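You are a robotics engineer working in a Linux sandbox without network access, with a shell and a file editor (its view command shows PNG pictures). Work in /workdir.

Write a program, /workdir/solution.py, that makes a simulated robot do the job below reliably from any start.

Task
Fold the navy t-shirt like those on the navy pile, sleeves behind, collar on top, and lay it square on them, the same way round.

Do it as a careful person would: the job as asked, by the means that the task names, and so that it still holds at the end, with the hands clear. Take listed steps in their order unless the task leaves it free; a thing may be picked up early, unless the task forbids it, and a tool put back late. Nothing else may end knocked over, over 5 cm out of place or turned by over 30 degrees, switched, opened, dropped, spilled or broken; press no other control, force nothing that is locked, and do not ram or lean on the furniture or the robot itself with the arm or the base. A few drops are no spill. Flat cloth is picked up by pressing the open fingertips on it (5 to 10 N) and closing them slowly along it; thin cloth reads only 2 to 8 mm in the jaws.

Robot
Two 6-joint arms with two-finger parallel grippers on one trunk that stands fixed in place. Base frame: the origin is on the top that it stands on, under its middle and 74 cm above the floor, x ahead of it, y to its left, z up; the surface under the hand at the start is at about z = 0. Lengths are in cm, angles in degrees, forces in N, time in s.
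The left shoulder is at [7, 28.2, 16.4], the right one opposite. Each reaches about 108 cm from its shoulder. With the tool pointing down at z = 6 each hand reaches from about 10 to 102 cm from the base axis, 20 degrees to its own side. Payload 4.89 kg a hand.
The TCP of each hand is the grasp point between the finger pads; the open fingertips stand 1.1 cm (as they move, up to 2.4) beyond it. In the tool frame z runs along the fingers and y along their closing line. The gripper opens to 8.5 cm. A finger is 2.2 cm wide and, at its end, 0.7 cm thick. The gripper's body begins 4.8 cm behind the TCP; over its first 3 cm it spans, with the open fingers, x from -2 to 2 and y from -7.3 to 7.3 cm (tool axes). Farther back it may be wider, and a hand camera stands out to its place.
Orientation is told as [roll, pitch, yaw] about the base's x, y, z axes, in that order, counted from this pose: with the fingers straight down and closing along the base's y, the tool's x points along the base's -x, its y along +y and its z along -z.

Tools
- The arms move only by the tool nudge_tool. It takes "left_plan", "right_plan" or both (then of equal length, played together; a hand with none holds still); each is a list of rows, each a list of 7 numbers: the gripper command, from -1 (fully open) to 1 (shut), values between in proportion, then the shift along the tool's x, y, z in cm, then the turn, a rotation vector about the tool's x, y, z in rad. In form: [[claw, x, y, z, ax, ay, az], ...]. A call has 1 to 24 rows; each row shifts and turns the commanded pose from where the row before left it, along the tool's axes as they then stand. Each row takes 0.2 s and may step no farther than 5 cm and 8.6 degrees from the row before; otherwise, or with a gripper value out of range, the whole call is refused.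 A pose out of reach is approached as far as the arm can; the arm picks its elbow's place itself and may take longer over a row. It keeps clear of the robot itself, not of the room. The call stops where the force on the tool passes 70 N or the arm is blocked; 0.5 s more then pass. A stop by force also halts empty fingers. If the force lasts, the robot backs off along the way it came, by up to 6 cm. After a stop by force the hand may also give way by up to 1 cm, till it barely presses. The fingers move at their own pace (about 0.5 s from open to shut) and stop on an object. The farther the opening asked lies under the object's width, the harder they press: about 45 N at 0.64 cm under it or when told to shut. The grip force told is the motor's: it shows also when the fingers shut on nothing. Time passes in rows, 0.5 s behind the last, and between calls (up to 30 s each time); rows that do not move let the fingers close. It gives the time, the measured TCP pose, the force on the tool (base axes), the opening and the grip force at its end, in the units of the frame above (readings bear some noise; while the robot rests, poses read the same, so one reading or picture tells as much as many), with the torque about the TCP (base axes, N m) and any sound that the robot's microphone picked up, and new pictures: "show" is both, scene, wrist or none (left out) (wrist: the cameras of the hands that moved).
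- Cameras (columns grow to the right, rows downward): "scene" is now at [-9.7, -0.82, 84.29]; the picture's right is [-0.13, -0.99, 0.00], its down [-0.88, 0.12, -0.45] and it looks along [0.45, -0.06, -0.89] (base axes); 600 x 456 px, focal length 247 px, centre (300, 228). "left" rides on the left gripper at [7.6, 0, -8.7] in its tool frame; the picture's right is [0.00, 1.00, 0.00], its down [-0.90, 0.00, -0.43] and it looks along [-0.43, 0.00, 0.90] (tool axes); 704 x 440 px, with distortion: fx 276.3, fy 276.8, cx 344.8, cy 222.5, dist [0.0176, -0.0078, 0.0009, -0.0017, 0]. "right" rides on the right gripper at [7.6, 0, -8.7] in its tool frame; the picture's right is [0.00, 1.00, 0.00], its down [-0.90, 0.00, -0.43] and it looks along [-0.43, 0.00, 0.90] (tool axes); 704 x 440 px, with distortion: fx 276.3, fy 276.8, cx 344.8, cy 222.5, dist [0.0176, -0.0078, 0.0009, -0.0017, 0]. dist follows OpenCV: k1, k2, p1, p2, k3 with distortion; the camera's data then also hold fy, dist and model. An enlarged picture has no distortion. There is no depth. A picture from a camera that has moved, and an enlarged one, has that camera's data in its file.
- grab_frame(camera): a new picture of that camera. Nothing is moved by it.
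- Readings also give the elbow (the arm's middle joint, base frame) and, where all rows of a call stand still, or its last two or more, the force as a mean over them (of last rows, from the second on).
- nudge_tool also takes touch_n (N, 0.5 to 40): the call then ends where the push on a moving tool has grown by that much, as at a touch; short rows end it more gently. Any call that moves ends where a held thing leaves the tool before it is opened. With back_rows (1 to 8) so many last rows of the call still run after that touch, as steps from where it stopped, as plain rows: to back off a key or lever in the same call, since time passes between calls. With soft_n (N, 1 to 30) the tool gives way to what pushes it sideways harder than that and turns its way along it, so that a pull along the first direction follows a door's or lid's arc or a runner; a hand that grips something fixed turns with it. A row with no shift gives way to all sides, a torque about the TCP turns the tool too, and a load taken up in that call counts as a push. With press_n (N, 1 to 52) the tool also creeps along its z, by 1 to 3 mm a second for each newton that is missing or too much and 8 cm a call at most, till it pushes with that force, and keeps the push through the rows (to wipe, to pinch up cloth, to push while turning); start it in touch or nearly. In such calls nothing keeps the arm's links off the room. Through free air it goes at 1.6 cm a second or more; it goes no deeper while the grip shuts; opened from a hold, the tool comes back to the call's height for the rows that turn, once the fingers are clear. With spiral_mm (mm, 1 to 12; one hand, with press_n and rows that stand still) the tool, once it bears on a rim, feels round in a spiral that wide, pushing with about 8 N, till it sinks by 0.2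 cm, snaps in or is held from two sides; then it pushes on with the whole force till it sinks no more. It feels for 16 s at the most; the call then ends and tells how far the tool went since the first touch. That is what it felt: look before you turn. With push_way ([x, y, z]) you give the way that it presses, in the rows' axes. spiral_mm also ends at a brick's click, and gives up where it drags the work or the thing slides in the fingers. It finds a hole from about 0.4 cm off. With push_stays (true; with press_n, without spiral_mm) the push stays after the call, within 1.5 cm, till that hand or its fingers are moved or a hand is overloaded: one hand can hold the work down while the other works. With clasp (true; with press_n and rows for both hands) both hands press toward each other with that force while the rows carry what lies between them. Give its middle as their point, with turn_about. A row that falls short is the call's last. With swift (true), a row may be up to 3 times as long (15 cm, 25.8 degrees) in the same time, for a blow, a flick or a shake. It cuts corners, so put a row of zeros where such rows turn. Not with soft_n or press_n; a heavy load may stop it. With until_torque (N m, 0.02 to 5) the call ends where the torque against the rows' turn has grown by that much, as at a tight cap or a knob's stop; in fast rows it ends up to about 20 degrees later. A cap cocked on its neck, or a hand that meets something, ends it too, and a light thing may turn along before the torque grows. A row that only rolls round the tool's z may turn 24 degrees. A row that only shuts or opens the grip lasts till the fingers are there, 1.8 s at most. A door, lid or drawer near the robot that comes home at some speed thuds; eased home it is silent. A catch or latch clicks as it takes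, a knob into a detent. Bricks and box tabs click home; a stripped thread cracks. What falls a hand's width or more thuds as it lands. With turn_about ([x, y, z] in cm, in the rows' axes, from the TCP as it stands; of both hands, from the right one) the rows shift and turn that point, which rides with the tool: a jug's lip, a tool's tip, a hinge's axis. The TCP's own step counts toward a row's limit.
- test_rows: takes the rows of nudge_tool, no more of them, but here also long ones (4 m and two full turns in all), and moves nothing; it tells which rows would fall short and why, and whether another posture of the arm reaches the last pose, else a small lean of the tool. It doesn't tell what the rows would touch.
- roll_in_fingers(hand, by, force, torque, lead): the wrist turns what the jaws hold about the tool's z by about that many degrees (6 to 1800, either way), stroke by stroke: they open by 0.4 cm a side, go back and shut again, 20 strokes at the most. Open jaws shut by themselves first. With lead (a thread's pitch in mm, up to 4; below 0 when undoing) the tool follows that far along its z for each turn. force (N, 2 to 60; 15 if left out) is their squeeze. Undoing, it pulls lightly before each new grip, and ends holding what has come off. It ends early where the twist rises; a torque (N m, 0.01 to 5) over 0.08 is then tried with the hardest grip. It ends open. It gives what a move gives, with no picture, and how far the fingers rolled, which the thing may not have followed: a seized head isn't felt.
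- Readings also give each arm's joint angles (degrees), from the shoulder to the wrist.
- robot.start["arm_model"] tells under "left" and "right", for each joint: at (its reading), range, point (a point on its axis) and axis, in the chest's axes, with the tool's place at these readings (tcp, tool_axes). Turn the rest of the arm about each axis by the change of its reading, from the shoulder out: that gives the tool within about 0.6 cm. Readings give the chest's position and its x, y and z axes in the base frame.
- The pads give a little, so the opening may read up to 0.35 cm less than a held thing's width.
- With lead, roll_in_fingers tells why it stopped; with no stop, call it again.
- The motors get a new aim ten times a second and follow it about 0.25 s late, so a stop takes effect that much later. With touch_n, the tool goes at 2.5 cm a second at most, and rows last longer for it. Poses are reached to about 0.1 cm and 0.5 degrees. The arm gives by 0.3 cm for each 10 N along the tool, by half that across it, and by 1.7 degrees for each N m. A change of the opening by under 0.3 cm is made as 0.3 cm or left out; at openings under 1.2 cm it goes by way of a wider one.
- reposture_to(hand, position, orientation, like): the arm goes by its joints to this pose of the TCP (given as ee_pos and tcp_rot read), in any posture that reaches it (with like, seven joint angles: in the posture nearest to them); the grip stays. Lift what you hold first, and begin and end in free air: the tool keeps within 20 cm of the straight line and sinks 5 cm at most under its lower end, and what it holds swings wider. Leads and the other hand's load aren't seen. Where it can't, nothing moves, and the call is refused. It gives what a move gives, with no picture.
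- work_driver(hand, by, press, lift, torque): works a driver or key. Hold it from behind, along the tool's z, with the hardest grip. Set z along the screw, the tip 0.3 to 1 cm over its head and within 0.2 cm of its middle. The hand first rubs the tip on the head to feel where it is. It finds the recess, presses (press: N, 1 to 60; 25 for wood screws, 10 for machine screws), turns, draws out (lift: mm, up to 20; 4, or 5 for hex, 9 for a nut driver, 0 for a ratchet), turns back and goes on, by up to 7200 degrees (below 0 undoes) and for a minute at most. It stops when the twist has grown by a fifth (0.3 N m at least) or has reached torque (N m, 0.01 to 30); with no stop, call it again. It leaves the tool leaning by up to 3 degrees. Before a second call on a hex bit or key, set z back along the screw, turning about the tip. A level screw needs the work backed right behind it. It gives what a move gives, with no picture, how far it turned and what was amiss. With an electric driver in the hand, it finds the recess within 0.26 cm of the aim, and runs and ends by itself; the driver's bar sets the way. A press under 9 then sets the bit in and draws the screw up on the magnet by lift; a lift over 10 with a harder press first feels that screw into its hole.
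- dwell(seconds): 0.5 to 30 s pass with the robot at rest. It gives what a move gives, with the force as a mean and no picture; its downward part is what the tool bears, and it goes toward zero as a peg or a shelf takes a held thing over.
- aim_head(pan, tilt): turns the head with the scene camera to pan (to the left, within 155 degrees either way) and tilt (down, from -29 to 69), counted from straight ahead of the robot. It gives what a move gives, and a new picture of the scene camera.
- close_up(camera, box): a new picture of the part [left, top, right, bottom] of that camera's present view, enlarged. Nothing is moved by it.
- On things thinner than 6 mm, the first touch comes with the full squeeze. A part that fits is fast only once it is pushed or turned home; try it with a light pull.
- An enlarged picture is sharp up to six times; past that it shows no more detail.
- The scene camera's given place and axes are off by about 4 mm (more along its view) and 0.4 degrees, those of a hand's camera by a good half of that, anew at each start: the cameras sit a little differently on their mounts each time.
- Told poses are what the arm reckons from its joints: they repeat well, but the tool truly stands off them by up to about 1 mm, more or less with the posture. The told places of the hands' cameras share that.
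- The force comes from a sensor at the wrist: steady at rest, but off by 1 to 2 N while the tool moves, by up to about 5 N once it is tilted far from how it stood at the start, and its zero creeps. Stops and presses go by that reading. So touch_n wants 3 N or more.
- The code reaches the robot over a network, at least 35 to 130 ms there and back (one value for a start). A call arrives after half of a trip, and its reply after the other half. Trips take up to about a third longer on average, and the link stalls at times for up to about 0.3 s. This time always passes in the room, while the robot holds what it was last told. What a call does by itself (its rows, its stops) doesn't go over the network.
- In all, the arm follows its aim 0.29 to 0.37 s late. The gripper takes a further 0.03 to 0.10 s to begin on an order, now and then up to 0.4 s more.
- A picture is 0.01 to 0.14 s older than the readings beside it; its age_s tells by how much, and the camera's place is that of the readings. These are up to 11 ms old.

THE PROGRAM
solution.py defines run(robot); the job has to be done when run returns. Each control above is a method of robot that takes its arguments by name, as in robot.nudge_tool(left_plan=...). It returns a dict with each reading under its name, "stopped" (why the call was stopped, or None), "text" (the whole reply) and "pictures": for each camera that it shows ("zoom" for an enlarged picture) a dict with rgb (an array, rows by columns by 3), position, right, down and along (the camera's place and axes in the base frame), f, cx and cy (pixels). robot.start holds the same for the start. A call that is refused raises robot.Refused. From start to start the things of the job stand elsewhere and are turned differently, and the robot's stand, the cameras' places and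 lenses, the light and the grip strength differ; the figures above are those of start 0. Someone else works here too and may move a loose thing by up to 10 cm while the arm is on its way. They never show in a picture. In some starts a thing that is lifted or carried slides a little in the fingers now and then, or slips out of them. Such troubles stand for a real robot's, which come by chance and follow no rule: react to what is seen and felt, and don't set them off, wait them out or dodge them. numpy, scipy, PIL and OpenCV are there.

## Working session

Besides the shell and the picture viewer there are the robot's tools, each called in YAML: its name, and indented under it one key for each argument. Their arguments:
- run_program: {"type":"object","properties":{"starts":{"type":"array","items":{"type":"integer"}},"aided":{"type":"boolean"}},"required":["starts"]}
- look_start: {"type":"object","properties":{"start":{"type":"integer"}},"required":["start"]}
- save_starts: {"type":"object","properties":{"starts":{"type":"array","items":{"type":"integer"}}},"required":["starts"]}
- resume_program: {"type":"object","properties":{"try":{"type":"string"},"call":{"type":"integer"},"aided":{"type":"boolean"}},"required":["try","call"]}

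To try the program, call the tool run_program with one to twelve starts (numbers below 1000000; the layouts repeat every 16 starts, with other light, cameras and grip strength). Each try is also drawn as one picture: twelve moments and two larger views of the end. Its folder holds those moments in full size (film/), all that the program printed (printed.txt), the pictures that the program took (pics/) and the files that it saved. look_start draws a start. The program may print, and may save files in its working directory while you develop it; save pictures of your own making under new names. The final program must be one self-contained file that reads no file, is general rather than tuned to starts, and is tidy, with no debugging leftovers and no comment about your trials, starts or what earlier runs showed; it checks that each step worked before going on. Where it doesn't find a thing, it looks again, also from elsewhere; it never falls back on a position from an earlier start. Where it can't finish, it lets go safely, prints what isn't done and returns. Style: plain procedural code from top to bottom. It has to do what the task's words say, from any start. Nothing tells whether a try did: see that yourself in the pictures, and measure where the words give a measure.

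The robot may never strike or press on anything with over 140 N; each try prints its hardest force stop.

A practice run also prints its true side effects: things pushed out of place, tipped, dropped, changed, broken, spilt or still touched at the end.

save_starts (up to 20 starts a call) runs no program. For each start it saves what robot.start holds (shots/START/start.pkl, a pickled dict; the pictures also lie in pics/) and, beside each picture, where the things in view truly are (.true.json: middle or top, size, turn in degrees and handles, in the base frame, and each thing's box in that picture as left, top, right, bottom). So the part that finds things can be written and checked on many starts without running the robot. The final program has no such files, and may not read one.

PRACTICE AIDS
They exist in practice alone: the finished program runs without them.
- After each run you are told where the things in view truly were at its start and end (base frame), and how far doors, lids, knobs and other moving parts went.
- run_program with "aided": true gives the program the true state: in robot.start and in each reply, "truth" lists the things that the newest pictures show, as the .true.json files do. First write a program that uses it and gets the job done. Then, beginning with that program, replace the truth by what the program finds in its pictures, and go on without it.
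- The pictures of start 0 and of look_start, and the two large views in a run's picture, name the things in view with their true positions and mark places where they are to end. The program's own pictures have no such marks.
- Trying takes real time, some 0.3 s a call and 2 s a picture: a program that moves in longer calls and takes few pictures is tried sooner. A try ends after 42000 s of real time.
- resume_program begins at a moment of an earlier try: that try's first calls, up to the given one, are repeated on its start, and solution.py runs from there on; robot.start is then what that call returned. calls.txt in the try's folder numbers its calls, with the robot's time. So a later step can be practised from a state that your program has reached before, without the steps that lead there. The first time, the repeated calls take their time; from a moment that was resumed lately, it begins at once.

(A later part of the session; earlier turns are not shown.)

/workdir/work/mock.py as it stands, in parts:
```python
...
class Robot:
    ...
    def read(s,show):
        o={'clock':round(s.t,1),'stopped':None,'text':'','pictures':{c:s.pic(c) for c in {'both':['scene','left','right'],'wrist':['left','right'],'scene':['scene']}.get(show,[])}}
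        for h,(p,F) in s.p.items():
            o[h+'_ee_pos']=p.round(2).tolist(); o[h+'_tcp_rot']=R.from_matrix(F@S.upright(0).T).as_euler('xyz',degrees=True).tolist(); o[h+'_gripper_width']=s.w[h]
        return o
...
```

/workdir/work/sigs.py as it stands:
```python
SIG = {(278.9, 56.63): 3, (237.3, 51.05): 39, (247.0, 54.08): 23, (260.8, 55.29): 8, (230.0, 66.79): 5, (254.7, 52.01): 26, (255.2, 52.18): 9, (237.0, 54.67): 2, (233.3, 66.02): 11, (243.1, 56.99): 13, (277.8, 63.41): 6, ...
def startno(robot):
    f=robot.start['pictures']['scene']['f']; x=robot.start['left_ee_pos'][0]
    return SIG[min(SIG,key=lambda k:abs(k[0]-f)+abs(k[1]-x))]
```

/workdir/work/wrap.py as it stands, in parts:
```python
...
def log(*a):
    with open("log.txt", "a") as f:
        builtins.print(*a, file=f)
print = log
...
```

```bash
cd /workdir; sed -n 420,904p work/src.py
```

```text
    return None


def same_size(pile, length, width):
    """Whether an outline of this size can be that of a shirt folded like those on the pile."""
    return abs(length - pile["length"]) < 4 and abs(width - pile["width"]) < 4


def still_there(grips, line, pile):
    """Whether the cloth under the hovering hands lies as its outline says."""
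    polygon = line[:, :2].astype(np.float32)
    for hand, grip in grips.items():
        points, navy, bare = around(hand, grip["pin"])
        near = np.linalg.norm((points - grip["pin"])[..., :2], axis=2) < 6
        depth = np.array([cv2.pointPolygonTest(polygon, (x, y), True) for x, y, _ in points[near]])
        missing = bare[near] & (depth > 1.3)
        extra = navy[near] & (abs(depth + 2.2) < 0.8) & (gap_to(pile, grip["pin"]) > 14)
        log("wrong", hand, round(np.sum(missing | extra) * CELL ** 2, 1))  #L
        if np.sum(missing | extra) * CELL ** 2 > 6:
            return False
    return True


def left_behind(grips):
    """Whether a layer of cloth has stayed on the table behind the rising hands."""
    for hand, grip in grips.items():
        points, navy, _ = around(hand, grip["pin"])
        offset = points - pose(hand)[0]
        beside, behind = abs(offset @ np.cross(grip["inward"], UP)), -offset @ grip["inward"]
        log("behind", hand, [round(float(np.sum(navy & (beside < 7) & (behind > k) & (behind < 12))) * CELL ** 2, 1) for k in (2, 3, 4, 5, 6, 7)])  #L
        if np.sum(navy & (beside < 7) & (behind > 5) & (behind < 12)) * CELL ** 2 > 1.5:
            return True
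    return False


# ---------------------------------------------------------- handling cloth

def tip_pose(tip, frame, opening):
    """The pose that puts the lowest corner of the fingertips level with a point."""
    return tip + 1.1 * abs(frame[2, 0]) * UP - TIP * frame[:, 2], frame, opening


def straddle(grip, opening, rise=0):
    """The pose with the inner fingertip on the grip's pin and the outer one lower by the cloth's step."""
    tilt = min(np.degrees(np.arcsin(np.clip(grip["step"] / (opening + 0.7), -1, 1))), 25)
    turn = about(np.cross(grip["inward"], UP), tilt)
    return tip_pose(grip["pin"] - turn @ grip["inward"] * opening / 2 + rise * UP, turn @ grip["frame"], opening)


def pinch(grips, opening, force, least):
    """Press the open fingertips on the cloth and close them on the pins; tells whether each hand holds enough."""
    if not move({hand: [straddle(grip, opening)] for hand, grip in grips.items()}):
        return False
    plans = {}
    for hand, grip in grips.items():
        parts = (1, 1, 0.8, 0.6, 0.45, 0.3, 0.2, 0.12, 0.05, 0.05) if grip["step"] else (1, 1, 0.75, 0.5, 0.25, 0, 0)
        path = [straddle(grip, opening * part) for part in parts]
        plans[hand] = rows_for(path[0], [(position, frame, gap if gap > 1.2 else 0) for position, frame, gap in path])
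    nudge(plans, press_n=force)
    log("pinch", brief())  #L
    return all(jaws(hand) > least for hand in grips)


def unpinch(grips, opening):
    """Open the fingers where they pinched, so that the cloth lies as before, and raise them."""
    move({hand: [straddle(grip, opening * part, 0.1) for part in (0.35, 0.7, 1)] for hand, grip in grips.items()})
    lift(grips, opening)


def arc(grip, rows):
    """Poses that carry a pinched edge over from the grip's pin to its end."""
    pin, end = grip["pin"], grip["end"]
    height = 0.35 * np.linalg.norm((end - pin)[:2])
    path = []
    for part in np.arange(rows + 1) / rows:
        run = 0.15 * (1 - np.cos(np.pi * part)) + 0.7 * part
        rise = height * np.sin(np.pi * part) * (1 - 0.25 * part)
        path.append(tip_pose(pin + (end - pin) * [run, run, part] + rise * UP, grip["frame"], 0))
    return path


def release_poses(grip):
    """Poses that open the fingers forward at the grip's end, tip the pinched edge over and rise from it."""
    wide = grip["edge"]["opening"]
    stops = [(0, 0, 0)] + [((gap - 1.4) / 2, 0, gap) for gap in np.linspace(1.4, wide, int(wide / 1.3) + 1)]
    stops += [(wide / 2 + run, rise, wide) for run, rise in ((-0.35, 0.1), *grip["edge"]["push"])]
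    return [tip_pose(grip["end"] + run * grip["inward"] + rise * UP, grip["frame"], gap) for run, rise, gap in stops]


def stroke_pose(grip, opening, rise=0):
    """The pose with the rear fingertip in the cloth just behind the grip's end and the front one a little higher."""
    edge = grip["edge"]
    drawn_in = LINK - np.sqrt(LINK ** 2 - (opening / 2 - 0.6) ** 2)
    pin = grip["end"] + edge["hold"] * grip["inward"] - (edge["sink"] + drawn_in) * UP
    return straddle({"pin": pin, "inward": -grip["inward"], "frame": grip["frame"], "step": -SKIM}, opening, rise)


def ending_poses(grip):
    """The poses that stand for the release and the stroke when the arms' reach is tested."""
    return release_poses(grip)[-2:] + [stroke_pose(grip, gap, -0.5) for gap in (1.4, grip["edge"]["stroke"])]


def stroke(grips, farther=0):
    """Unroll an edge: one fingertip holds the cloth down while the other skims forward."""
    wide = max(grip["edge"]["stroke"] for grip in grips.values()) + farther
    if move({hand: [stroke_pose(grip, 1.4, rise) for rise in (3, 0)] for hand, grip in grips.items()}):
        gaps = [*[1.4] * SETTLE, *np.arange(1.4, wide, 0.44), wide, wide]
        paths = {hand: [stroke_pose(grip, gap) for gap in gaps] for hand, grip in grips.items()}
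        nudge({hand: rows_for(path[0], path[1:]) for hand, path in paths.items()}, press_n=7)
        log("spread", brief(), loads(grips))  #L
    lift(grips, wide)


def smooth_out(grips):
    """Let go of an edge and stroke it flat."""
    if grips[list(grips)[0]]["edge"] is COLLAR: peek("laid")  #L
    move({hand: release_poses(grip) for hand, grip in grips.items()})
    if grips[list(grips)[0]]["edge"] is COLLAR: peek("freed")  #L
    stroke(grips)


def approach(grip, opening):
    """Poses that bring the open fingers over a grip."""
    return [(grip["via"], grip["frame"], opening), straddle(grip, opening, 4)]


def first_in_reach(choices, opening, rows):
    """The first choice of grips with which the arms can lay an edge over, or None."""
    for grips in choices:
        if feasible({hand: approach(grip, opening) + [straddle(grip, opening, -0.3)] + arc(grip, rows)[::2]
                     + ending_poses(grip) for hand, grip in grips.items()}):
            log("try", round(np.degrees(np.arccos(min(-g["frame"][2, 2] for g in grips.values())))), 0, list(grips)[0])  #L
            return grips
    return None


def fold_over(grips, line, pile, opening, rows):
    """Pinch an edge and lay it over. If the cloth has moved, is missed or slips early, it is left as it lay."""
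    hovering = move({hand: approach(grip, opening) for hand, grip in grips.items()}, show="wrist")
    if not (hovering and still_there(grips, line, pile)):
        lift(grips, opening)
        return
    grips = {hand: grip for hand, grip in grips.items() if grip.get("needed", True)}
    if not pinch(grips, opening, 6, ANY_CLOTH):
        unpinch(grips, opening)
        return
    over = {hand: arc(grip, rows) for hand, grip in grips.items()}
    if not move({hand: path[1:] for hand, path in over.items()}, step=5):
        # Cloth that slips from a hand falls back early on and forward later; the other hand goes the same way.
        at = progress(over)
        move({hand: path[at::-1] if at < rows / 2 else path[at:] for hand, path in over.items()}, step=5)
        if at < rows / 2:
            unpinch(grips, opening)
            return
    log("over", brief())  #L
    smooth_out(grips)


def slide(spots, heading, shift):
    """Press open fingertips on two spots of the shirt and slide it along the table."""
    if move({hand: [(spot + rise * UP, upright(heading - 90 * HANDS[hand]), 6) for rise in (12, 2.4)]
             for hand, spot in spots.items()}):
        count = 1 + min(int(np.linalg.norm(shift) / 1.2), 20)
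        nudge({hand: [row(6)] * 3 + [row(6, pose(hand)[1].T @ shift / count)] * count for hand in spots}, press_n=6)
    log("slide", brief())  #L
    lift(spots, 6)


def pull(line, heading, shift):
    """Slide the shirt by the top of its back."""
    along, across = unit(heading), unit(heading + 90)
    upper = line[line @ along > np.max(line @ along) - 7]
    middle, half = centroid(upper) - 3.5 * along, max(np.ptp(upper @ across) / 4, 7)
    slide({hand: middle + side * half * across for hand, side in HANDS.items()}, heading, shift)


def pull_to_middle(line, heading):
    """Slide the shirt to where both hands reach its hem better."""
    pull(line, heading, (16.5 - line[:, 0].min()) * unit(0) - np.clip(centroid(line)[1], -2.5, 2.5) * unit(90))


def let_go():
    """Set down what the hands hold, open them and raise them."""
    holding = [hand for hand in HANDS if ANY_CLOTH < jaws(hand) < 1.3]
    if holding:
        move({hand: [(np.r_[pose(hand)[0][:2], 4], pose(hand)[1], 0)] for hand in holding}, touch_n=4)
    move({hand: [(pose(hand)[0] + rise * UP, pose(hand)[1], 4.5) for rise in (0.2, 0.4, 0.6)] for hand in HANDS})
    lift(HANDS, 4.5)


# ------------------------------------------------- step 1: find the things

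def find_things():
    """The rough place of the spread shirt, and the measured pile; the hands look where the scene camera fails."""
    for hand in (None, "right", "left"):
        if hand is None:
            picture = state["reading"]["pictures"]["scene"]
        else:
            picture = picture_from(hand, {hand: view_pose(np.array([38.0, 30.0 * HANDS[hand], 0.0]), 52)})
        found = navy_things(picture, 1.0)
        if not found or area(found[0]) < 800:
            continue
        for line in found[1:3]:
            pile = measure_pile(centroid(line), view_pose(centroid(found[0]), 50))
            if pile is not None and pile["print"] > 5:
                return centroid(found[0]), pile
    raise Unfinished("the navy t-shirt and its pile were not both found")


def bring_in_reach(spot):
    """Slide the spread shirt away from the trunk if its hem is too near; gives its outline and heading."""
    for attempt in range(TRIES + 1):
        line = look(spot, 50, 0, 0.2)
        spot, heading = centroid(line), mirror_axis(line)
        log("shirt", spot.round(1), heading, round(area(line)))  #L
        if abs(heading) > 45:
            raise Unfinished("the t-shirt does not lie with its hem toward the robot")
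        if line[:, 0].min() > 13.5:
            return line, heading
        if attempt < TRIES:
            pull(line, heading, (15 - line[:, 0].min()) * unit(0))
    raise Unfinished("the t-shirt could not be brought into reach")


# ----------------------------------------------- step 2: fold the sides in

def side_grips(line, heading, side, flaps):
    """Ways to take the hem's corner and the cuff and to lay them over by their flaps, the most upright first."""
    along, inward = unit(heading), -side * unit(heading + 90)
    hem, cuff = side_corners(line, heading, side)
    log("side", side, hem.round(1), cuff.round(1), np.round(flaps, 1))  #L

    def grip(corner, flap, height, lean, via):
        pin = corner + SIDE_PIN * inward
        return {"pin": pin + 0.3 * UP, "inward": inward, "frame": about(unit(heading + 90), lean) @ upright(heading),
                "step": 0, "via": via + 17 * UP, "end": pin + 2 * (max(flap, 6) - SIDE_PIN) * inward + height * UP,
                "edge": SIDE, "needed": flap >= SLACK}

    near, far = list(HANDS)[::side]
    choices = []
    for hem_lean, cuff_lean in ((0, 0), (12, 0), (22, 0), (30, 0), (33, 0), (36, 0), (33, 12), (38, 20)):
        at_hem = grip(hem + (1.0 if hem_lean else 1.3) * along, flaps[0], 1.0, hem_lean, hem + 14 * along - 2 * inward)
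        at_cuff = grip(cuff - (1.0 if cuff_lean else 0.3) * along, flaps[1], 1.0 if side > 0 else 1.3, cuff_lean,
                       cuff + 4 * along)
        choices.append({near: at_hem, far: dict(at_cuff, via=at_cuff["via"] + 31 * inward)})
        if side < 0:
            choices.append({far: at_hem, near: at_cuff})
    return choices


def fold_side(line, heading, side, goal, pile):
    """Fold one side in with its sleeve till the shirt's spans are those of the goal; gives its outline."""
    along, outward = unit(heading), side * unit(heading + 90)
    for _ in range(TRIES + 1):
        flaps = spans(line, heading) - goal
        gap = min(gap_to(pile, corner) for corner in side_corners(line, heading, side))
        log("flaps", np.round(flaps, 1)); log("gap", round(gap, 1))  #L
        crowded = gap < 4.2
        if crowded:
            corner = extreme(line, -outward - along) + 4 * outward
            slide({"left": corner + 9 * along, "right": corner + 36 * along}, heading, (gap - 5.7) * outward)
        else:
            grips = first_in_reach(side_grips(line, heading, side, flaps), SIDE_PIN + 1, 11)
            if grips:
                fold_over(grips, line, pile, SIDE_PIN + 1, 11)
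            else:
                pull_to_middle(line, heading)
        line = look(centroid(line), 50, 0, 0.2) if side > 0 or crowded else look(centroid(line), 42, -90, 0.4)
        if max(spans(line, heading) - goal) < SLACK:
            log("flaps", np.round(spans(line, heading) - goal, 1))  #L
            return line
    raise Unfinished("a side of the t-shirt could not be folded in")


# ------------------------------------------------- step 3: fold the hem up

def hem_grips(line, heading):
    """Ways to take the hem's corners and to lay them a little short of the shoulders, the most upright first."""
    seen = rectangle(line[(line - centroid(line)) @ unit(heading) > 0], heading)[1]
    heading = seen if abs(seen - heading) > 6 else heading
    along, across = unit(heading), unit(heading + 90)
    top = line[line @ along > np.max(line @ along) - 9]
    neck = np.max(top @ along) * along + (np.max(top @ across) + np.min(top @ across)) / 2 * across
    end = neck - (HEM_SHORT + HEM_PIN) * along + 1.6 * UP
    corners = {hand: extreme(line, side * across - along) for hand, side in HANDS.items()}
    half = np.linalg.norm(corners["left"] - corners["right"]) / 2 - HEM_INSET
    log("hem", neck.round(1), round(seen, 1), round(np.ptp(top @ across), 1), round(2 * (half + HEM_INSET), 1), round(np.ptp(line @ along), 1))  #L

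    def grip(corner, side, lean):
        pin = corner - side * HEM_INSET * across + HEM_PIN * along
        frame = about(along, side * lean if side * neck[1] > 0 else 0) @ upright(heading - 90 * side)
        return {"pin": pin + 0.4 * UP, "inward": along, "frame": frame, "step": 0,
                "via": pin + 10 * along + 4 * side * across + 15 * UP, "end": end + side * half * across, "edge": HEM}

    return [{hand: grip(corners[hand], side, lean) for hand, side in HANDS.items()} for lean in (0, 8, 16)]


def fold_hem(line, heading, pile):
    """Fold the lower half of the strip up over the sleeves; gives the outline of the packet."""
    for _ in range(TRIES):
        grips = first_in_reach(hem_grips(line, heading), HEM_PIN + 1, 15)
        if grips:
            fold_over(grips, line, pile, HEM_PIN + 1, 15)
        else:
            pull_to_middle(line, heading)
        line = look(centroid(line) + 11 * unit(heading), 32, -90, 0.5)
        _, _, length, width = rectangle(line, heading)
        if same_size(pile, length, width):
            return line
        if length < 1.6 * pile["length"]:
            break
        line = look(centroid(line), 42, -90, 0.4)
    raise Unfinished("the t-shirt is not folded to the size of those on the pile")


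# ------------------------------------------- step 4: turn the packet round

def turn_round(line):
    """Turn the packet on the table under the open fingertips till its collar faces the robot; gives its outline."""
    for attempt in range(TRIES + 1):
        shirt = folded_shape(line)
        angle = (90 - shirt["heading"]) % 360 - 270
        if abs(angle) < 10:
            return line
        if attempt < TRIES:
            if angle < -60:
                roll("left", 180, 23)
            if move({"left": [(shirt["middle"] + rise * UP, pose("left")[1], OPEN) for rise in (7, 2.6)]}):
                roll("left", angle + np.copysign(4, angle), 16, wait=3, press_n=10)
            log("spin", brief())  #L
            lift(["left"], OPEN)
            line = look(shirt["middle"], 30, -90, 0.5)
    raise Unfinished("the folded t-shirt could not be turned round")


# ---------------------------------------------- step 5: lay it on the pile

def laying_poses(shirt, pile, hand, lean):
    """Poses that bring the hanging shirt to the pile's near edge and lay it down toward the collar, and its grip."""
    heading, hang = pile["heading"] - TWIST, shirt["hang"]
    onward, across = unit(heading), unit(heading + 90)
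    start = (pile["middle"] - (shirt["length"] / 2 + BACK) * onward  #L
             + (shirt["shoulders"][hand] - 0.7 * shirt["centre"]) * across + pile["height"] * UP)  #L
    #Fstart = (pile["middle"] - (shirt["length"] / 2 - 0.4) * onward
    #F         + (shirt["shoulders"][hand] - 0.7 * shirt["centre"]) * across + pile["height"] * UP)
    # The hands lean away from the trunk while they are near it: (run, rise, pitch, roll) of the fingertips.
    stops = [(9, hang + 3.5, 21, 27), (-1.2, hang + 2.5, 35, 27), (-0.7, hang, 35, 27),
             (0.45 * hang - 1.5, 0.62 * hang, 35, 27), (hang - 3, 5.5, 17, (27 + lean) / 2), (hang, 2.3, 0, lean)]
    path = []
    for run, rise, pitch, tilt in stops:
        drift = DRIFT[0] + (DRIFT[1] - DRIFT[0]) * run / hang  #L
        #Fdrift = 0.9 - 1.3 * run / hang     # the shirt hangs a little to the right of leaning hands
        frame = about(across, pitch) @ about(onward, -tilt) @ upright(heading - 90 * HANDS[hand])
        path.append(tip_pose(start + run * onward + drift * across + rise * UP, frame, 0))
    return path, {"inward": onward, "frame": frame, "end": start + hang * onward + 3.0 * UP, "edge": COLLAR}


def plan_laying(shirt, pile, lead):
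    """The paths and grips of the most upright way to lay the shirt on the pile, after these leading poses."""
    # Where no way leaves room for the whole stroke at the end, one will do that leaves room to let go.
    for ending in (slice(None), slice(2)):
        for lean in (0, 6, 10, 15, 21, 27, 36):
            paths, grips = {}, {}
            for hand in HANDS:
                paths[hand], grips[hand] = laying_poses(shirt, pile, hand, lean)
            if feasible({hand: lead[hand] + paths[hand] + ending_poses(grips[hand])[ending] for hand in HANDS}):
                log("end pose", lean, ending)  #L
                return paths, grips
    raise Unfinished("the pile is out of the arms' reach")


def pick_up(line, pile):
    """Take the packet by shoulders and hem together and let it hang; gives its shape as it lay."""
    depth, margin = PACKET_PIN, SHOULDER_PIN
    for _ in range(TRIES + 1):
        shirt = packet_shape(line)
        inward, across = -unit(shirt["heading"]), -unit(shirt["heading"] + 90)
        opening, shirt["hang"] = min(depth - margin, OPEN - 0.5), shirt["length"] - depth
        stops = (0.7, 3), (4.5, 8.5), (12, shirt["hang"] - 3), (12, shirt["hang"] + pile["height"] + 3)
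        grips, hover, rising = {}, {}, {}
        for hand, side in HANDS.items():
            pin = (shirt["middle"] + (depth - shirt["collar"]) * inward + shirt["shoulders"][hand] * across
                   + (0.3 + HEM_STEP) * UP)
            frame = upright(shirt["heading"] + 90 * side)
            grips[hand] = {"pin": pin, "inward": inward, "frame": frame, "step": HEM_STEP,
                           "via": pin + 5 * side * across + 15 * UP}
            hover[hand] = approach(grips[hand], opening)
            rising[hand] = [straddle(grips[hand], 0)] + [tip_pose(pin + run * inward + rise * UP, frame, 0)
                                                         for run, rise in stops]
        plan_laying(shirt, pile, {hand: hover[hand] + rising[hand] for hand in HANDS})
        if move(hover, show="wrist") and still_there(grips, line, pile):
            if not pinch(grips, opening, 10, ALL_LAYERS):
                depth += 0.7
            elif not move({hand: rising[hand][1:3] for hand in HANDS}, step=3, show="wrist") or left_behind(grips):
                margin += 0.5 if margin < SHOULDER_PIN else -0.5
            elif move({hand: rising[hand][3:] for hand in HANDS}, step=3):
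                log("hang", brief())  #L
                return shirt
            at = progress(rising)
            move({hand: path[at::-1] for hand, path in rising.items()}, step=3)
            unpinch(grips, opening)
        lift(HANDS, opening)
        line = look(shirt["middle"], 30, -90, 0.5)
    raise Unfinished("the folded t-shirt could not be picked up with all its layers")


def lay_down(shirt, pile):
    """Lay the hanging shirt on the pile and let go of its shoulders; gives the grips there."""
    paths, grips = plan_laying(shirt, pile, {hand: [] for hand in HANDS})
    for part, step in ((slice(0, 2), 3), (slice(2, None), 2.5)):
        legs = {hand: path[part] for hand, path in paths.items()}
        if not move(legs, step=step, turn=7):
            # What is still held goes the rest of the way, so that nothing falls.
            if not any(jaws(hand) > ANY_CLOTH for hand in HANDS):
                raise Unfinished("the folded t-shirt slipped from the hands on its way to the pile")
            at = progress(legs)
            move({hand: path[at:] for hand, path in legs.items()}, step=step, turn=7)
    log("laid", brief())  #L
    nudge({hand: [row(0)] * 5 for hand in HANDS}, press_n=5)
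    log("touch", brief())  #L
    for hand, grip in grips.items():
        grip["end"][2] += pose(hand)[0][2] - tip_pose(grip["end"], grip["frame"], 0)[0][2] + 1.0
    smooth_out(grips)
    return grips


def stack(line, pile):
    """Bring the packet onto the pile, wherever that stands by now; gives the grips at its shoulders."""
    pile_line, _ = see_pile(pile["middle"], pile["height"] - 1)
    if pile_line is None:
        raise Unfinished("the navy pile was lost from sight")
    pile.update(folded_shape(pile_line))
    before = pile_in_scene(pile)
    shirt = pick_up(line, pile)
    after = pile_in_scene(pile)
    if before and after:
        shift, hidden = after[0] - before[0], np.abs(np.subtract(after[2:], before[2:])).sum()
        if np.linalg.norm(shift) > 1.5 + hidden:
            pile.update(middle=pile["middle"] + shift, heading=pile["heading"] + after[1] - before[1])
    return lay_down(shirt, pile)


# -------------------------------------------------- step 6: check the pile

def check_pile(pile, grips):
    """See that the shirt lies square on the pile, print up; a collar that is folded back is stroked flat."""
    for attempt in range(TRIES):
        now = measure_pile(pile["middle"], (pile["middle"] + [14, 34, 26], upright(-90), OPEN))
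        truth("end")  #L
        if now is None or now["height"] < pile["height"] + 0.5 or now["print"] < 0.3 * pile["print"]:
            raise Unfinished("the t-shirt does not lie chest up on the pile")
        if not collar_folded_back(now["pictures"], now["height"], pile):
            break
        if attempt == TRIES - 1:
            raise Unfinished("the t-shirt's collar does not lie flat")
        for hand in ("right", "left"):
            move({hand: [stroke_pose(grips[hand], 1.4, 12)]})
        stroke(grips, farther=1.9)
    if now["emblem"] @ pile["emblem"] < 0:
        raise Unfinished("the t-shirt does not lie the same way round as the pile")
    beyond = max(gap_to(pile, point) for point in now["outline"])
    shift = np.linalg.norm(now["middle"] + now["emblem"] - pile["middle"] - pile["emblem"])
    log("final", round(beyond, 1), round(shift, 1))  #L
    if beyond > 2.5 or shift > 3.5:
        raise Unfinished("the t-shirt does not lie square on the pile")


def run(robot):
    state["robot"], state["reading"] = robot, robot.start
    try:
        spot, pile = find_things()
        line, heading = bring_in_reach(spot)
        line = fold_side(line, heading, 1, (spans(line, heading) + pile["width"]) / 2 + [0.3, 0.9], pile)
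        line = fold_side(line, heading, -1, pile["width"] + np.array([0.2, 0.7]), pile)
        truth("strip")  #L
        line = fold_hem(line, heading, pile)
        truth("packet")  #L
        line = turn_round(line)
        truth("spun")  #L
        grips = stack(line, pile)
        check_pile(pile, grips)
        extra(pile)  #L
    except (Unfinished, robot.Refused) as problem:
        let_go()
        print("Not done:", problem)
```

```bash
cd /workdir; cat work/var.py work/mk.sh work/fin.sh; ls runs/040_start10 runs/040_start10/pics | head -80; cat work/sq.py
```

```text
B = dict(SIDE=dict(SIDE, stroke=4.4), HEM=dict(HEM, stroke=4.3))
VARIANTS = {n: B for n in (29, 15, 10, 3, 0, 11)}
cd /workdir; (grep -v '^ *#F' work/src.py; cat work/sigs.py work/var.py work/wrap.py $1) > solution.py; python3 -c "import ast;ast.parse(open('solution.py').read())"
cd /workdir; grep -v '  #L$' work/src.py | sed 's/^\( *\)#F/\1/' > ${1:-solution.py}; python3 -m py_compile ${1:-solution.py}; rm -rf __pycache__
runs/040_start10:
calls.txt
film
film.png
log.txt
pics
printed.txt
solution.py

runs/040_start10/pics:
000_left.json
000_left.png
000_right.json
000_right.png
000_scene.json
000_scene.png
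001_left.json
001_left.png
001_right.json
001_right.png
002_right.json
002_right.png
003_left.json
003_left.png
003_right.json
003_right.png
006_left.json
006_left.png
006_right.json
006_right.png
017_left.json
017_left.png
017_right.json
017_right.png
019_left.json
019_left.png
019_right.json
019_right.png
030_left.json
030_left.png
030_right.json
030_right.png
032_left.json
032_left.png
032_right.json
032_right.png
037_left.json
037_left.png
037_right.json
037_right.png
039_left.json
039_left.png
039_right.json
039_right.png
040_left.json
040_left.png
040_right.json
040_right.png
042_left.json
042_left.png
042_right.json
042_right.png
051_left.json
051_left.png
051_right.json
051_right.png
053_left.json
053_left.png
053_right.json
053_right.png
054_left.json
054_left.png
054_right.json
054_right.png
056_left.json
056_left.png
056_right.json
056_right.png
067_left.json
067_left.png
"sq.py runs: side fold depth error and length lost in the hem flaps; hem fold length lost"
import sys,re,ast,glob
import numpy as np
for run in sys.argv[1:]:
  A=[]
  for d in sorted(glob.glob(f'runs/{run}_start*'),key=lambda s:int(s.split('start')[1])):
    lg=open(d+'/log.txt').read(); T={}
    for l in lg.splitlines():
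        if l.startswith('TRUE'): T[l.split()[1]]=ast.literal_eval(l[l.index('{'):])
    if 'packet' not in T: continue
    t=T['strip']; c=np.array(t['corners'])[:,:2]; c=c[np.argsort(c[:,0])][:2]; c=c[np.argsort(-c[:,1])]; o=np.array(t['own_corners'])
    fl=[np.array(x.split(),float) for x in re.findall(r'flaps \[(.*?)\]',lg.split('TRUE strip')[0])]
    e=[f for f in fl if f[1]<3]
    w=c[0,1]-c[1,1]; lost=33.3-w-(c[0,1]-o[1,1])-(o[0,1]-c[1,1])
    p=T['packet']; pc=np.array(p['corners']); pc=pc[np.argsort(pc[:,0])][:2]; po=np.array(p['own_corners']); fx=pc[:,0].mean()
    hl=43.4-(p['neck'][0]-fx)-(po[:2,0].mean()-fx)
    sl=np.degrees(np.arctan2(*(lambda q:(q[1,0]-q[0,0],q[0,1]-q[1,1]))(pc[np.argsort(-pc[:,1])])))
    row=[e[0][0],e[-1][0],e[0][1],e[-1][1],lost,o[1,2],o[0,2],hl,sl,p['top_z']]; A.append(row)
    if len(sys.argv)==2: print(d.split('start')[1].rjust(3),'hem err %4.1f %4.1f cuff err %4.1f %4.1f lost %4.1f z %.1f %.1f | hem lost %4.1f slant %4.1f top %.1f'%tuple(row),lg.splitlines()[0][-20:])
  print(run,'mean',np.mean(A,0).round(1),'sd',np.std(A,0).round(1))
```

```bash
cd /workdir; cat runs/040_start10/calls.txt | cut -c1-200 | sed -n 15,60p; python3 -c "
from PIL import Image
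ims=[Image.open(f'runs/040_start10/pics/{n}.png') for n in ('017_left','030_left','032_left','032_right')]
W,H=ims[0].size
o=Image.new('RGB',(2*W,2*H))
for i,m in enumerate(ims): o.paste(m,((i%2)*W,(i//2)*H))
o.save('work/v.png')"; python3 work/sq.py 040; python3 work/sq.py 031;  python3 work/sq.py 028 029 030 031 040
```

```text
15 33.6 s nudge_tool
16 35.6 s nudge_tool
17 37.7 s nudge_tool
18 40.6 s nudge_tool
19 42.9 s nudge_tool
20 44.5 s nudge_tool
21 48.4 s nudge_tool
22 49.7 s nudge_tool
23 52.8 s nudge_tool
24 53.0 s test_rows
25 56.4 s nudge_tool
26 57.4 s nudge_tool
27 58.7 s nudge_tool
28 60.0 s nudge_tool
29 63.1 s nudge_tool
30 64.7 s nudge_tool
31 66.1 s nudge_tool
32 66.3 s test_rows
33 69.4 s nudge_tool
34 70.5 s nudge_tool
35 73.2 s nudge_tool
36 73.9 s nudge_tool
37 74.8 s nudge_tool
38 76.1 s nudge_tool
39 77.0 s nudge_tool
40 80.1 s nudge_tool
41 81.7 s nudge_tool
42 83.1 s nudge_tool
43 83.3 s test_rows
44 86.4 s nudge_tool
45 87.5 s nudge_tool
46 90.1 s nudge_tool
47 91.4 s nudge_tool
48 92.3 s nudge_tool
49 93.4 s nudge_tool
50 98.0 s nudge_tool
51 99.2 s nudge_tool
52 101.6 s nudge_tool
53 103.1 s nudge_tool
54 104.4 s nudge_tool
55 105.8 s nudge_tool
56 107.1 s nudge_tool
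  0 hem err -1.4 -1.1 cuff err -1.0 -0.9 lost  3.1 z 1.3 1.2 | hem lost  2.4 slant  2.7 top 3.3 0.2, 'stroke': 4.3}}
  3 hem err -0.6 -0.2 cuff err -0.9 -0.7 lost  3.3 z 1.5 1.5 | hem lost  3.8 slant  5.3 top 3.7 0.2, 'stroke': 4.3}}
  4 hem err -0.4  0.1 cuff err -0.9 -1.0 lost  2.9 z 1.9 1.5 | hem lost  3.2 slant  0.6 top 3.3 4 {}
  5 hem err -0.2 -1.8 cuff err -1.1 -0.9 lost  2.9 z 1.5 1.1 | hem lost  2.6 slant  5.3 top 3.4 5 {}
  8 hem err -1.1  0.1 cuff err -1.5 -0.6 lost  2.3 z 1.7 1.5 | hem lost  3.2 slant  0.0 top 3.8 8 {}
 11 hem err  0.3 -1.1 cuff err -1.8 -1.0 lost  4.2 z 1.3 1.5 | hem lost  3.0 slant  2.7 top 3.5 0.2, 'stroke': 4.3}}
 12 hem err -0.2 -0.6 cuff err -0.7 -1.0 lost  3.2 z 1.6 1.9 | hem lost  3.5 slant  4.0 top 3.6 12 {}
 13 hem err -0.7  0.1 cuff err -1.5 -0.7 lost  2.4 z 1.5 1.7 | hem lost  2.4 slant  1.8 top 3.4 13 {}
 14 hem err -1.1 -0.5 cuff err -1.3 -0.7 lost  2.8 z 1.1 1.9 | hem lost  3.0 slant  2.7 top 3.3 14 {}
 15 hem err -0.8 -0.8 cuff err -0.9 -1.0 lost  2.6 z 1.5 1.5 | hem lost  2.2 slant  4.8 top 3.5 0.2, 'stroke': 4.3}}
 29 hem err -0.8 -5.0 cuff err -1.0 -1.5 lost 10.1 z 1.2 2.6 | hem lost  2.9 slant -3.7 top 5.4 0.2, 'stroke': 4.3}}
040 mean [-0.6 -1.  -1.1 -0.9  3.6  1.5  1.6  2.9  2.4  3.7] sd [0.5 1.4 0.3 0.2 2.1 0.2 0.4 0.5 2.6 0.6]
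  1 hem err -0.4 -0.1 cuff err -1.0 -0.9 lost  3.4 z 1.7 1.7 | hem lost  2.9 slant  1.2 top 3.2 1 {}
  2 hem err -0.6  0.1 cuff err -1.4 -0.5 lost  2.6 z 1.6 1.5 | hem lost  2.4 slant  3.0 top 3.1 2 {}
  4 hem err -0.2 -0.1 cuff err -1.0 -0.9 lost  2.7 z 1.7 1.6 | hem lost  2.8 slant  1.8 top 3.5 4 {}
  5 hem err -0.1 -0.6 cuff err -1.3 -0.3 lost  1.7 z 1.5 1.4 | hem lost  2.4 slant  4.7 top 3.4 5 {}
  7 hem err -0.5  0.3 cuff err -1.9  0.0 lost  2.6 z 1.6 1.5 | hem lost  3.0 slant  4.1 top 3.5 7 {}
  8 hem err -1.5 -0.1 cuff err -1.1 -0.6 lost  2.6 z 1.4 1.8 | hem lost  3.0 slant  1.5 top 3.4 8 {}
  9 hem err -0.2 -0.2 cuff err -0.1 -1.0 lost  2.0 z 1.4 1.2 | hem lost  2.3 slant  1.0 top 3.7 9 {}
 10 hem err -0.8 -0.1 cuff err -1.1 -0.8 lost  3.1 z 1.3 1.2 | hem lost  3.4 slant  0.3 top 3.7 10 {}
 12 hem err -0.3  0.1 cuff err -0.4 -0.6 lost  3.1 z 1.7 1.1 | hem lost  2.8 slant  0.9 top 3.2 12 {}
 13 hem err -2.1 -1.0 cuff err -1.6 -0.8 lost  4.9 z 1.8 1.7 | hem lost  2.8 slant  1.2 top 4.0 13 {}
 15 hem err -1.1 -0.5 cuff err -0.8 -0.9 lost  2.8 z 1.5 1.9 | hem lost  2.2 slant  2.6 top 4.0 15 {}
 29 hem err -0.8  0.2 cuff err -0.8 -1.1 lost  1.7 z 1.1 1.3 | hem lost  2.7 slant  1.2 top 3.3 29 {}
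031 mean [-0.7 -0.2 -1.  -0.7  2.8  1.5  1.5  2.7  2.   3.5] sd [0.6 0.4 0.5 0.3 0.8 0.2 0.2 0.3 1.3 0.3]
028 mean nan sd nan
029 mean nan sd nan
030 mean nan sd nan
031 mean [-0.7 -0.2 -1.  -0.7  2.8  1.5  1.5  2.7  2.   3.5] sd [0.6 0.4 0.5 0.3 0.8 0.2 0.2 0.3 1.3 0.3]
040 mean [-0.6 -1.  -1.1 -0.9  3.6  1.5  1.6  2.9  2.4  3.7] sd [0.5 1.4 0.3 0.2 2.1 0.2 0.4 0.5 2.6 0.6]
numpy/_core/fromnumeric.py:3860: RuntimeWarning: Mean of empty slice.
  return _methods._mean(a, axis=axis, dtype=dtype,
numpy/_core/_methods.py:144: RuntimeWarning: invalid value encountered in scalar divide
  ret = ret.dtype.type(ret / rcount)
numpy/_core/_methods.py:222: RuntimeWarning: Degrees of freedom <= 0 for slice
  ret = _var(a, axis=axis, dtype=dtype, out=out, ddof=ddof,
numpy/_core/_methods.py:180: RuntimeWarning: invalid value encountered in divide
  arrmean = um.true_divide(arrmean, div, out=arrmean,
numpy/_core/_methods.py:214: RuntimeWarning: invalid value encountered in scalar divide
  ret = ret.dtype.type(ret / rcount)
```

View /workdir/work/v.png

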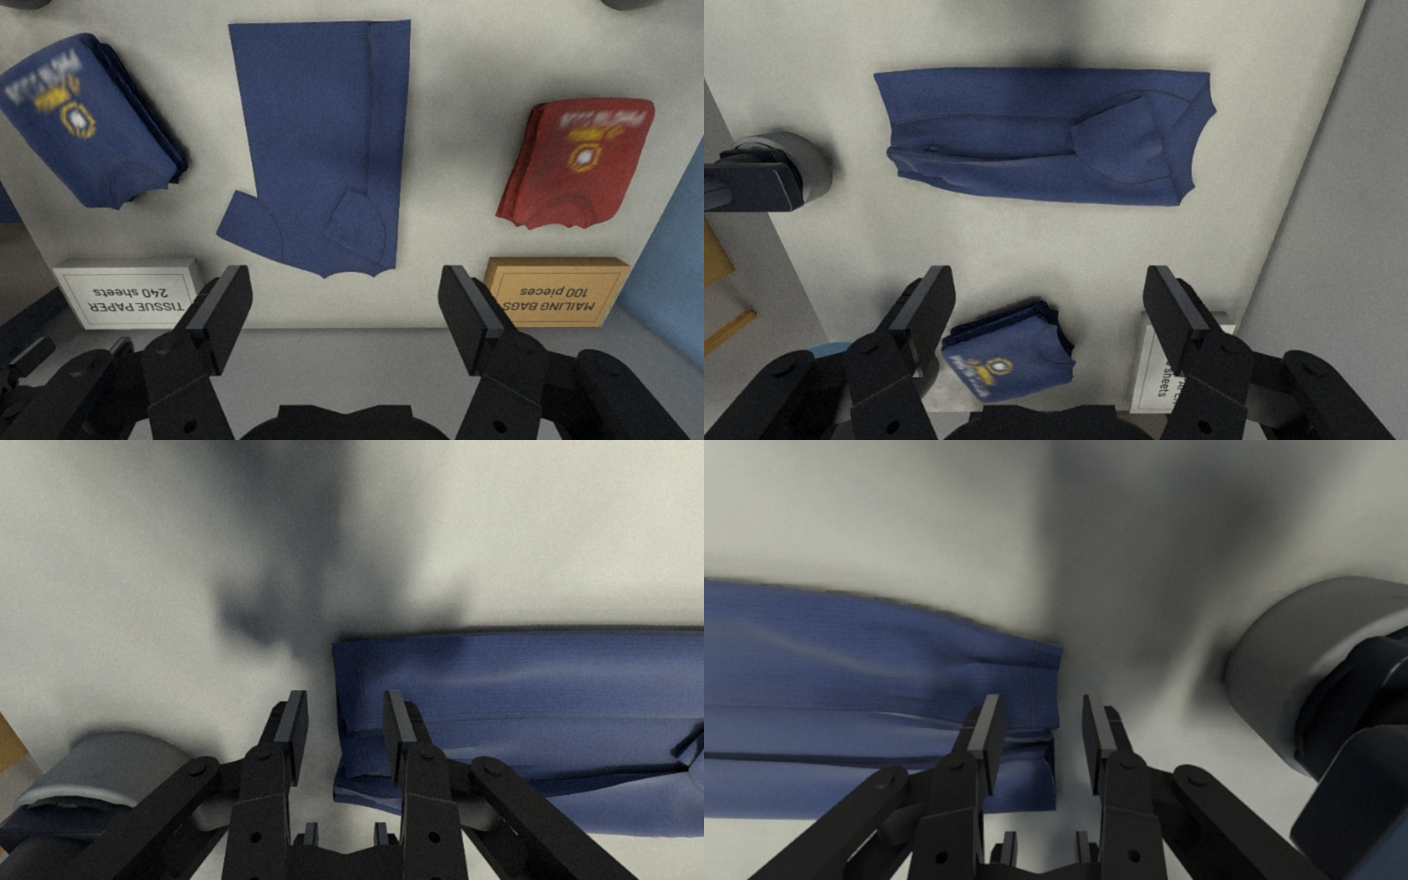

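```bash
cd /workdir; python3 - <<'E'
import glob,re,numpy as np,collections
R=collections.defaultdict(list)
for d in sorted(glob.glob('runs/0*_start*')):
    try: lg=open(d+'/log.txt').read()
    except: continue
    fl=[np.array(x.split(),float) for x in re.findall(r'flaps \[(.*?)\]',lg.split('TRUE strip')[0])]
    e=[f for f in fl if f[1]<3]
    if len(e)>=2: R[d[5:8]].append((int(d.split('start')[1]),e[0][0],e[-1][0]))
for k,v in R.items(): print(k,' '.join(f'{s}:{a:.1f}/{b:.1f}' for s,a,b in v))
E
ls runs/040_start10/film runs/040_start29/film; cat work/sigs.py work/wrap.py work/res.py work/resv.py
```

```text
014 0:-0.7/-1.4 1:-1.5/-0.3 11:-0.4/-0.1 12:-0.7/0.1 2:-2.4/1.0 4:-0.1/-0.9 6:-0.2/-0.5 8:-1.3/-0.7
016 0:-0.4/-0.3 10:-0.7/-1.6 12:-0.1/-0.3 13:-0.5/-0.8 14:-0.4/-0.5 15:0.2/-0.6 3:-0.9/0.3 4:-0.6/0.0 5:-0.3/-2.0 7:-0.9/-1.2 8:-0.9/0.2 9:-1.2/-1.7
019 0:0.1/-0.3 1:-0.8/-0.5 10:-1.4/-3.0 12:0.1/-0.2 14:-1.0/-0.9 2:-0.5/-0.1 3:-0.6/-0.6 4:-0.6/0.2 5:-0.3/-0.4 7:-3.2/-2.7 8:-1.9/0.2 9:-0.7/-0.8
020 0:-0.6/0.3 1:-0.5/-0.8 10:-1.1/-1.1 11:-0.7/-0.6 13:-0.8/-2.1 14:-1.0/-0.4 15:-2.8/-6.6 4:-0.7/-0.3 5:-0.1/-1.0 6:0.1/-0.3 7:-1.3/-2.1 8:-0.7/-1.8
021 0:-0.8/-0.6 1:-0.3/-0.9 10:-0.1/-0.8 11:-1.1/-0.5 13:-0.1/-0.3 15:-0.2/-0.2 3:-0.7/-0.5 4:-0.6/-0.6 5:-0.3/-0.7 6:-0.1/-1.2 7:-0.8/0.8 8:-1.0/-0.4
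022 0:-1.3/-0.4 1:-0.8/0.4 10:-1.0/-1.8 11:-0.9/-0.3 12:-1.3/-0.9 13:-0.6/-0.4 2:-0.7/-0.2 4:-0.6/-0.2 5:-0.6/-1.2 7:-1.0/-0.6 9:-0.5/-0.2
023 0:-0.3/-0.8 11:-0.0/-0.9 12:-1.2/-0.1 13:-0.5/0.2 14:-0.9/-0.5 2:-1.4/-0.1 3:-0.8/-0.1 5:-0.5/-0.5 6:-0.1/-0.0 7:-0.7/0.1 8:-0.6/0.4 9:-0.2/-0.6
024 0:-0.5/0.0 1:-0.6/0.2 10:-0.8/-2.3 13:-0.8/-0.9 14:-0.6/-0.0 15:-0.2/-0.1 2:-0.7/0.2 3:-0.7/0.1 4:-0.4/-0.1 5:-0.6/-0.4 6:-0.0/-0.2 8:-0.6/-5.6
025 1:-0.5/-0.5 11:-0.5/0.1 12:-1.6/-0.9 14:-0.6/-0.4 16:-0.8/-2.1 18:-0.5/-0.9 26:-0.2/-0.8 29:-0.9/-1.0 3:-0.6/-0.4 5:-0.3/-0.6 7:-1.0/-1.0 9:-1.0/-1.5
026 1:-0.4/-0.3 10:-0.4/0.1 11:-0.8/-0.4 12:0.2/-0.4 13:-1.0/0.4 15:-0.1/-0.2 29:-0.5/-0.8 3:-0.5/-0.3 4:-0.3/0.6 5:-0.4/-1.0 6:-3.1/-4.2 7:-0.8/-0.8
027 1:-0.6/-0.2 10:-0.5/-0.5 12:-0.0/-0.4 13:-1.8/-1.1 14:-0.9/0.3 16:-0.5/-0.6 2:-0.8/-0.1 29:-3.0/-2.9 3:-0.7/-0.2 5:-0.4/-0.6 6:-0.1/-0.4 8:-0.8/-0.3
031 1:-0.4/-0.1 10:-0.8/-0.1 12:-0.3/0.1 13:-2.1/-1.0 15:-1.1/-0.5 2:-0.6/0.1 29:-0.8/0.2 4:-0.2/-0.1 5:-0.1/-0.6 7:-0.5/0.3 8:-1.5/-0.1 9:-0.2/-0.2
040 0:-1.4/-1.1 10:-0.6/-5.7 11:0.3/-1.1 12:-0.2/-0.6 13:-0.7/0.1 14:-1.1/-0.5 15:-0.8/-0.8 29:-0.8/-5.0 3:-0.6/-0.2 4:-0.4/0.1 5:-0.2/-1.8 8:-1.1/0.1
runs/040_start10/film:
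00_0s.png
01_13s.png
02_20s.png
03_34s.png
04_41s.png
05_56s.png
06_63s.png
07_75s.png
08_80s.png
09_92s.png
10_98s.png
11_107s.png

runs/040_start29/film:
00_0s.png
01_14s.png
02_24s.png
03_38s.png
04_54s.png
05_66s.png
06_78s.png
07_93s.png
08_105s.png
09_113s.png
10_126s.png
11_142s.png
SIG = {(278.9, 56.63): 3, (237.3, 51.05): 39, (247.0, 54.08): 23, (260.8, 55.29): 8, (230.0, 66.79): 5, (254.7, 52.01): 26, (255.2, 52.18): 9, (237.0, 54.67): 2, (233.3, 66.02): 11, (243.1, 56.99): 13, (277.8, 63.41): 6, (236.7, 52.42): 14, (245.7, 64.75): 29, (243.5, 52.5): 7, (247.1, 67.51): 0, (233.1, 52.36): 10, (271.8, 55.16): 18, (287.0, 58.48): 15, (237.7, 50.61): 32, (261.1, 46.29): 12, (234.3, 64.92): 16, (274.9, 56.39): 4, (254.7, 60.05): 1, (293.7, 63.13): 34}
def startno(robot):
    f=robot.start['pictures']['scene']['f']; x=robot.start['left_ee_pos'][0]
    return SIG[min(SIG,key=lambda k:abs(k[0]-f)+abs(k[1]-x))]

import builtins
BACK, DRIFT, PAT = -0.4, (0.9, -0.4), 0
def log(*a):
    with open("log.txt", "a") as f:
        builtins.print(*a, file=f)
print = log
def brief():
    r = state["reading"]
    return f"t={r['clock']} w={r['left_gripper_width']},{r['right_gripper_width']} z={r['left_ee_pos'][2]},{r['right_ee_pos'][2]} {r['stopped'] or ''}"
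def truth(tag):
    for t in state["reading"].get("truth", []):
        if t["name"] == "navy t-shirt":
            log("TRUE", tag, {k: t[k] for k in ("centre", "corners", "own_corners", "neck", "top_z")})
def peek(tag):
    state["robot"].grab_frame(camera="left"); r = state["robot"].grab_frame(camera="right")
    for t in r.get("truth", []):
        if t["name"] == "navy t-shirt":
            log("TRUE", tag, {k: t[k] for k in ("centre", "corners", "own_corners", "neck", "top_z")})
def loads(grips):
    r = state["reading"]
    return [(round(r[h + "_wrist_force"][2], 1), round(float(np.dot(r[h + "_wrist_force"], g["inward"])), 1), round(float(np.dot(r[h + "_torque"], np.cross(UP, g["inward"]))), 2)) for h, g in grips.items() if h + "_torque" in r]
def extra(pile):
    if not PAT: return
    on, ac = unit(pile["heading"]), unit(pile["heading"] + 90)
    for pitch in (0, 20, 35):
        legs = {h: [tip_pose(pile["middle"] - 8.3 * on + s * 6.8 * ac + (pile["height"] + z) * UP,
                             about(ac, pitch) @ about(on, -15) @ upright(pile["heading"] - 90 * s), 2.0) for z in (14, 4.5, 1)] for h, s in HANDS.items()}
        if feasible(legs): break
    else: return log("no pat")
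    for h in ("right", "left"): move({h: legs[h][:1]})
    move({h: l[1:2] for h, l in legs.items()})
    nudge({h: [row(2.0)] * 14 for h in HANDS}, press_n=8)
    log("pat", pitch, brief()); lift(HANDS, 2.0)
    picture_from("right", {"left": (pile["middle"] + [14, 34, 26], upright(-90), OPEN), "right": pile_view(pile["middle"], 5)})
    truth("patted")
_run = run
def run(robot):
    try: no = startno(robot)
    except Exception: no = None
    globals().update(VARIANTS.get(no, {})); log(no, VARIANTS.get(no, {}))
    _run(robot)

def grips_now():
    out = {}
    for hand, s in HANDS.items():
        p, F = pose(hand)
        inward = F[:, 1] * s; inward[2] = 0; inward /= np.linalg.norm(inward)
        if inward[0] < 0: inward = -inward
        tip = p + TIP * F[:, 2] - 1.1 * abs(F[2, 0]) * UP
        out[hand] = {"inward": inward, "frame": F, "end": tip - (5.5 / 2 + 1.1) * inward - 8 * UP, "edge": COLLAR}
    return out
def run(robot):
    state["robot"], state["reading"] = robot, robot.start
    log(0, RES); COLLAR.update(RES); globals().update(RES.get("g", {}))
    grips = grips_now(); log("grips", {h: g["end"].round(2) for h, g in grips.items()})
    wide = COLLAR["stroke"]
    move({hand: [stroke_pose(grip, 1.4, rise) for rise in (3, 0)] for hand, grip in grips.items()})
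    log("down", brief(), loads(grips))
    gaps = [*[1.4] * SETTLE, *np.arange(1.4, wide, 0.44), wide, wide]
    paths = {hand: [stroke_pose(grip, gap) for gap in gaps] for hand, grip in grips.items()}
    rows = {hand: rows_for(path[0], path[1:]) for hand, path in paths.items()}
    n = len(gaps) - 1; cuts = [0] + RES.get("cuts", []) + [n]
    for a, b in zip(cuts, cuts[1:]):
        nudge({h: r[a:b] for h, r in rows.items()}, press_n=COLLAR.get("force", 7))
        log("spread", brief(), loads(grips)); peek("part")
    lift(grips, wide); peek("end")
RES = dict(force=7, skim=(0.45, 0.45), stroke=5.2)
```

```bash
cd /workdir; python3 -c "
from PIL import Image
ims=[Image.open(f'runs/040_start10/film/{n}.png') for n in ('04_41s','05_56s')]
W,H=ims[0].size;print(W,H)
o=Image.new('RGB',(2*W,H))
for i,m in enumerate(ims): o.paste(m,((i%2)*W,0))
o.save('work/v.png')"; cat runs/040_start10/calls.txt | head -26; cat runs/040_start29/calls.txt | head -26
```

```text
640 400
1 2.4 s nudge_tool
2 4.0 s nudge_tool
3 5.9 s nudge_tool
4 6.1 s test_rows
5 10.7 s nudge_tool
6 12.5 s nudge_tool
7 14.6 s nudge_tool
8 17.5 s nudge_tool
9 19.8 s nudge_tool
10 21.2 s nudge_tool
11 25.1 s nudge_tool
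12 26.4 s nudge_tool
13 28.7 s nudge_tool
14 28.9 s test_rows
15 33.6 s nudge_tool
16 35.6 s nudge_tool
17 37.7 s nudge_tool
18 40.6 s nudge_tool
19 42.9 s nudge_tool
20 44.5 s nudge_tool
21 48.4 s nudge_tool
22 49.7 s nudge_tool
23 52.8 s nudge_tool
24 53.0 s test_rows
25 56.4 s nudge_tool
26 57.4 s nudge_tool
1 3.1 s nudge_tool
2 4.7 s nudge_tool
3 6.6 s nudge_tool
4 6.8 s test_rows
5 10.5 s nudge_tool
6 11.5 s nudge_tool
7 13.7 s nudge_tool
8 16.6 s nudge_tool
9 18.9 s nudge_tool
10 20.3 s nudge_tool
11 24.2 s nudge_tool
12 25.6 s nudge_tool
13 28.0 s nudge_tool
14 28.1 s test_rows
15 32.2 s nudge_tool
16 33.2 s nudge_tool
17 35.3 s nudge_tool
18 38.3 s nudge_tool
19 40.6 s nudge_tool
20 41.9 s nudge_tool
21 45.9 s nudge_tool
22 47.2 s nudge_tool
23 50.3 s nudge_tool
24 50.4 s test_rows
25 53.8 s nudge_tool
26 54.8 s nudge_tool
```

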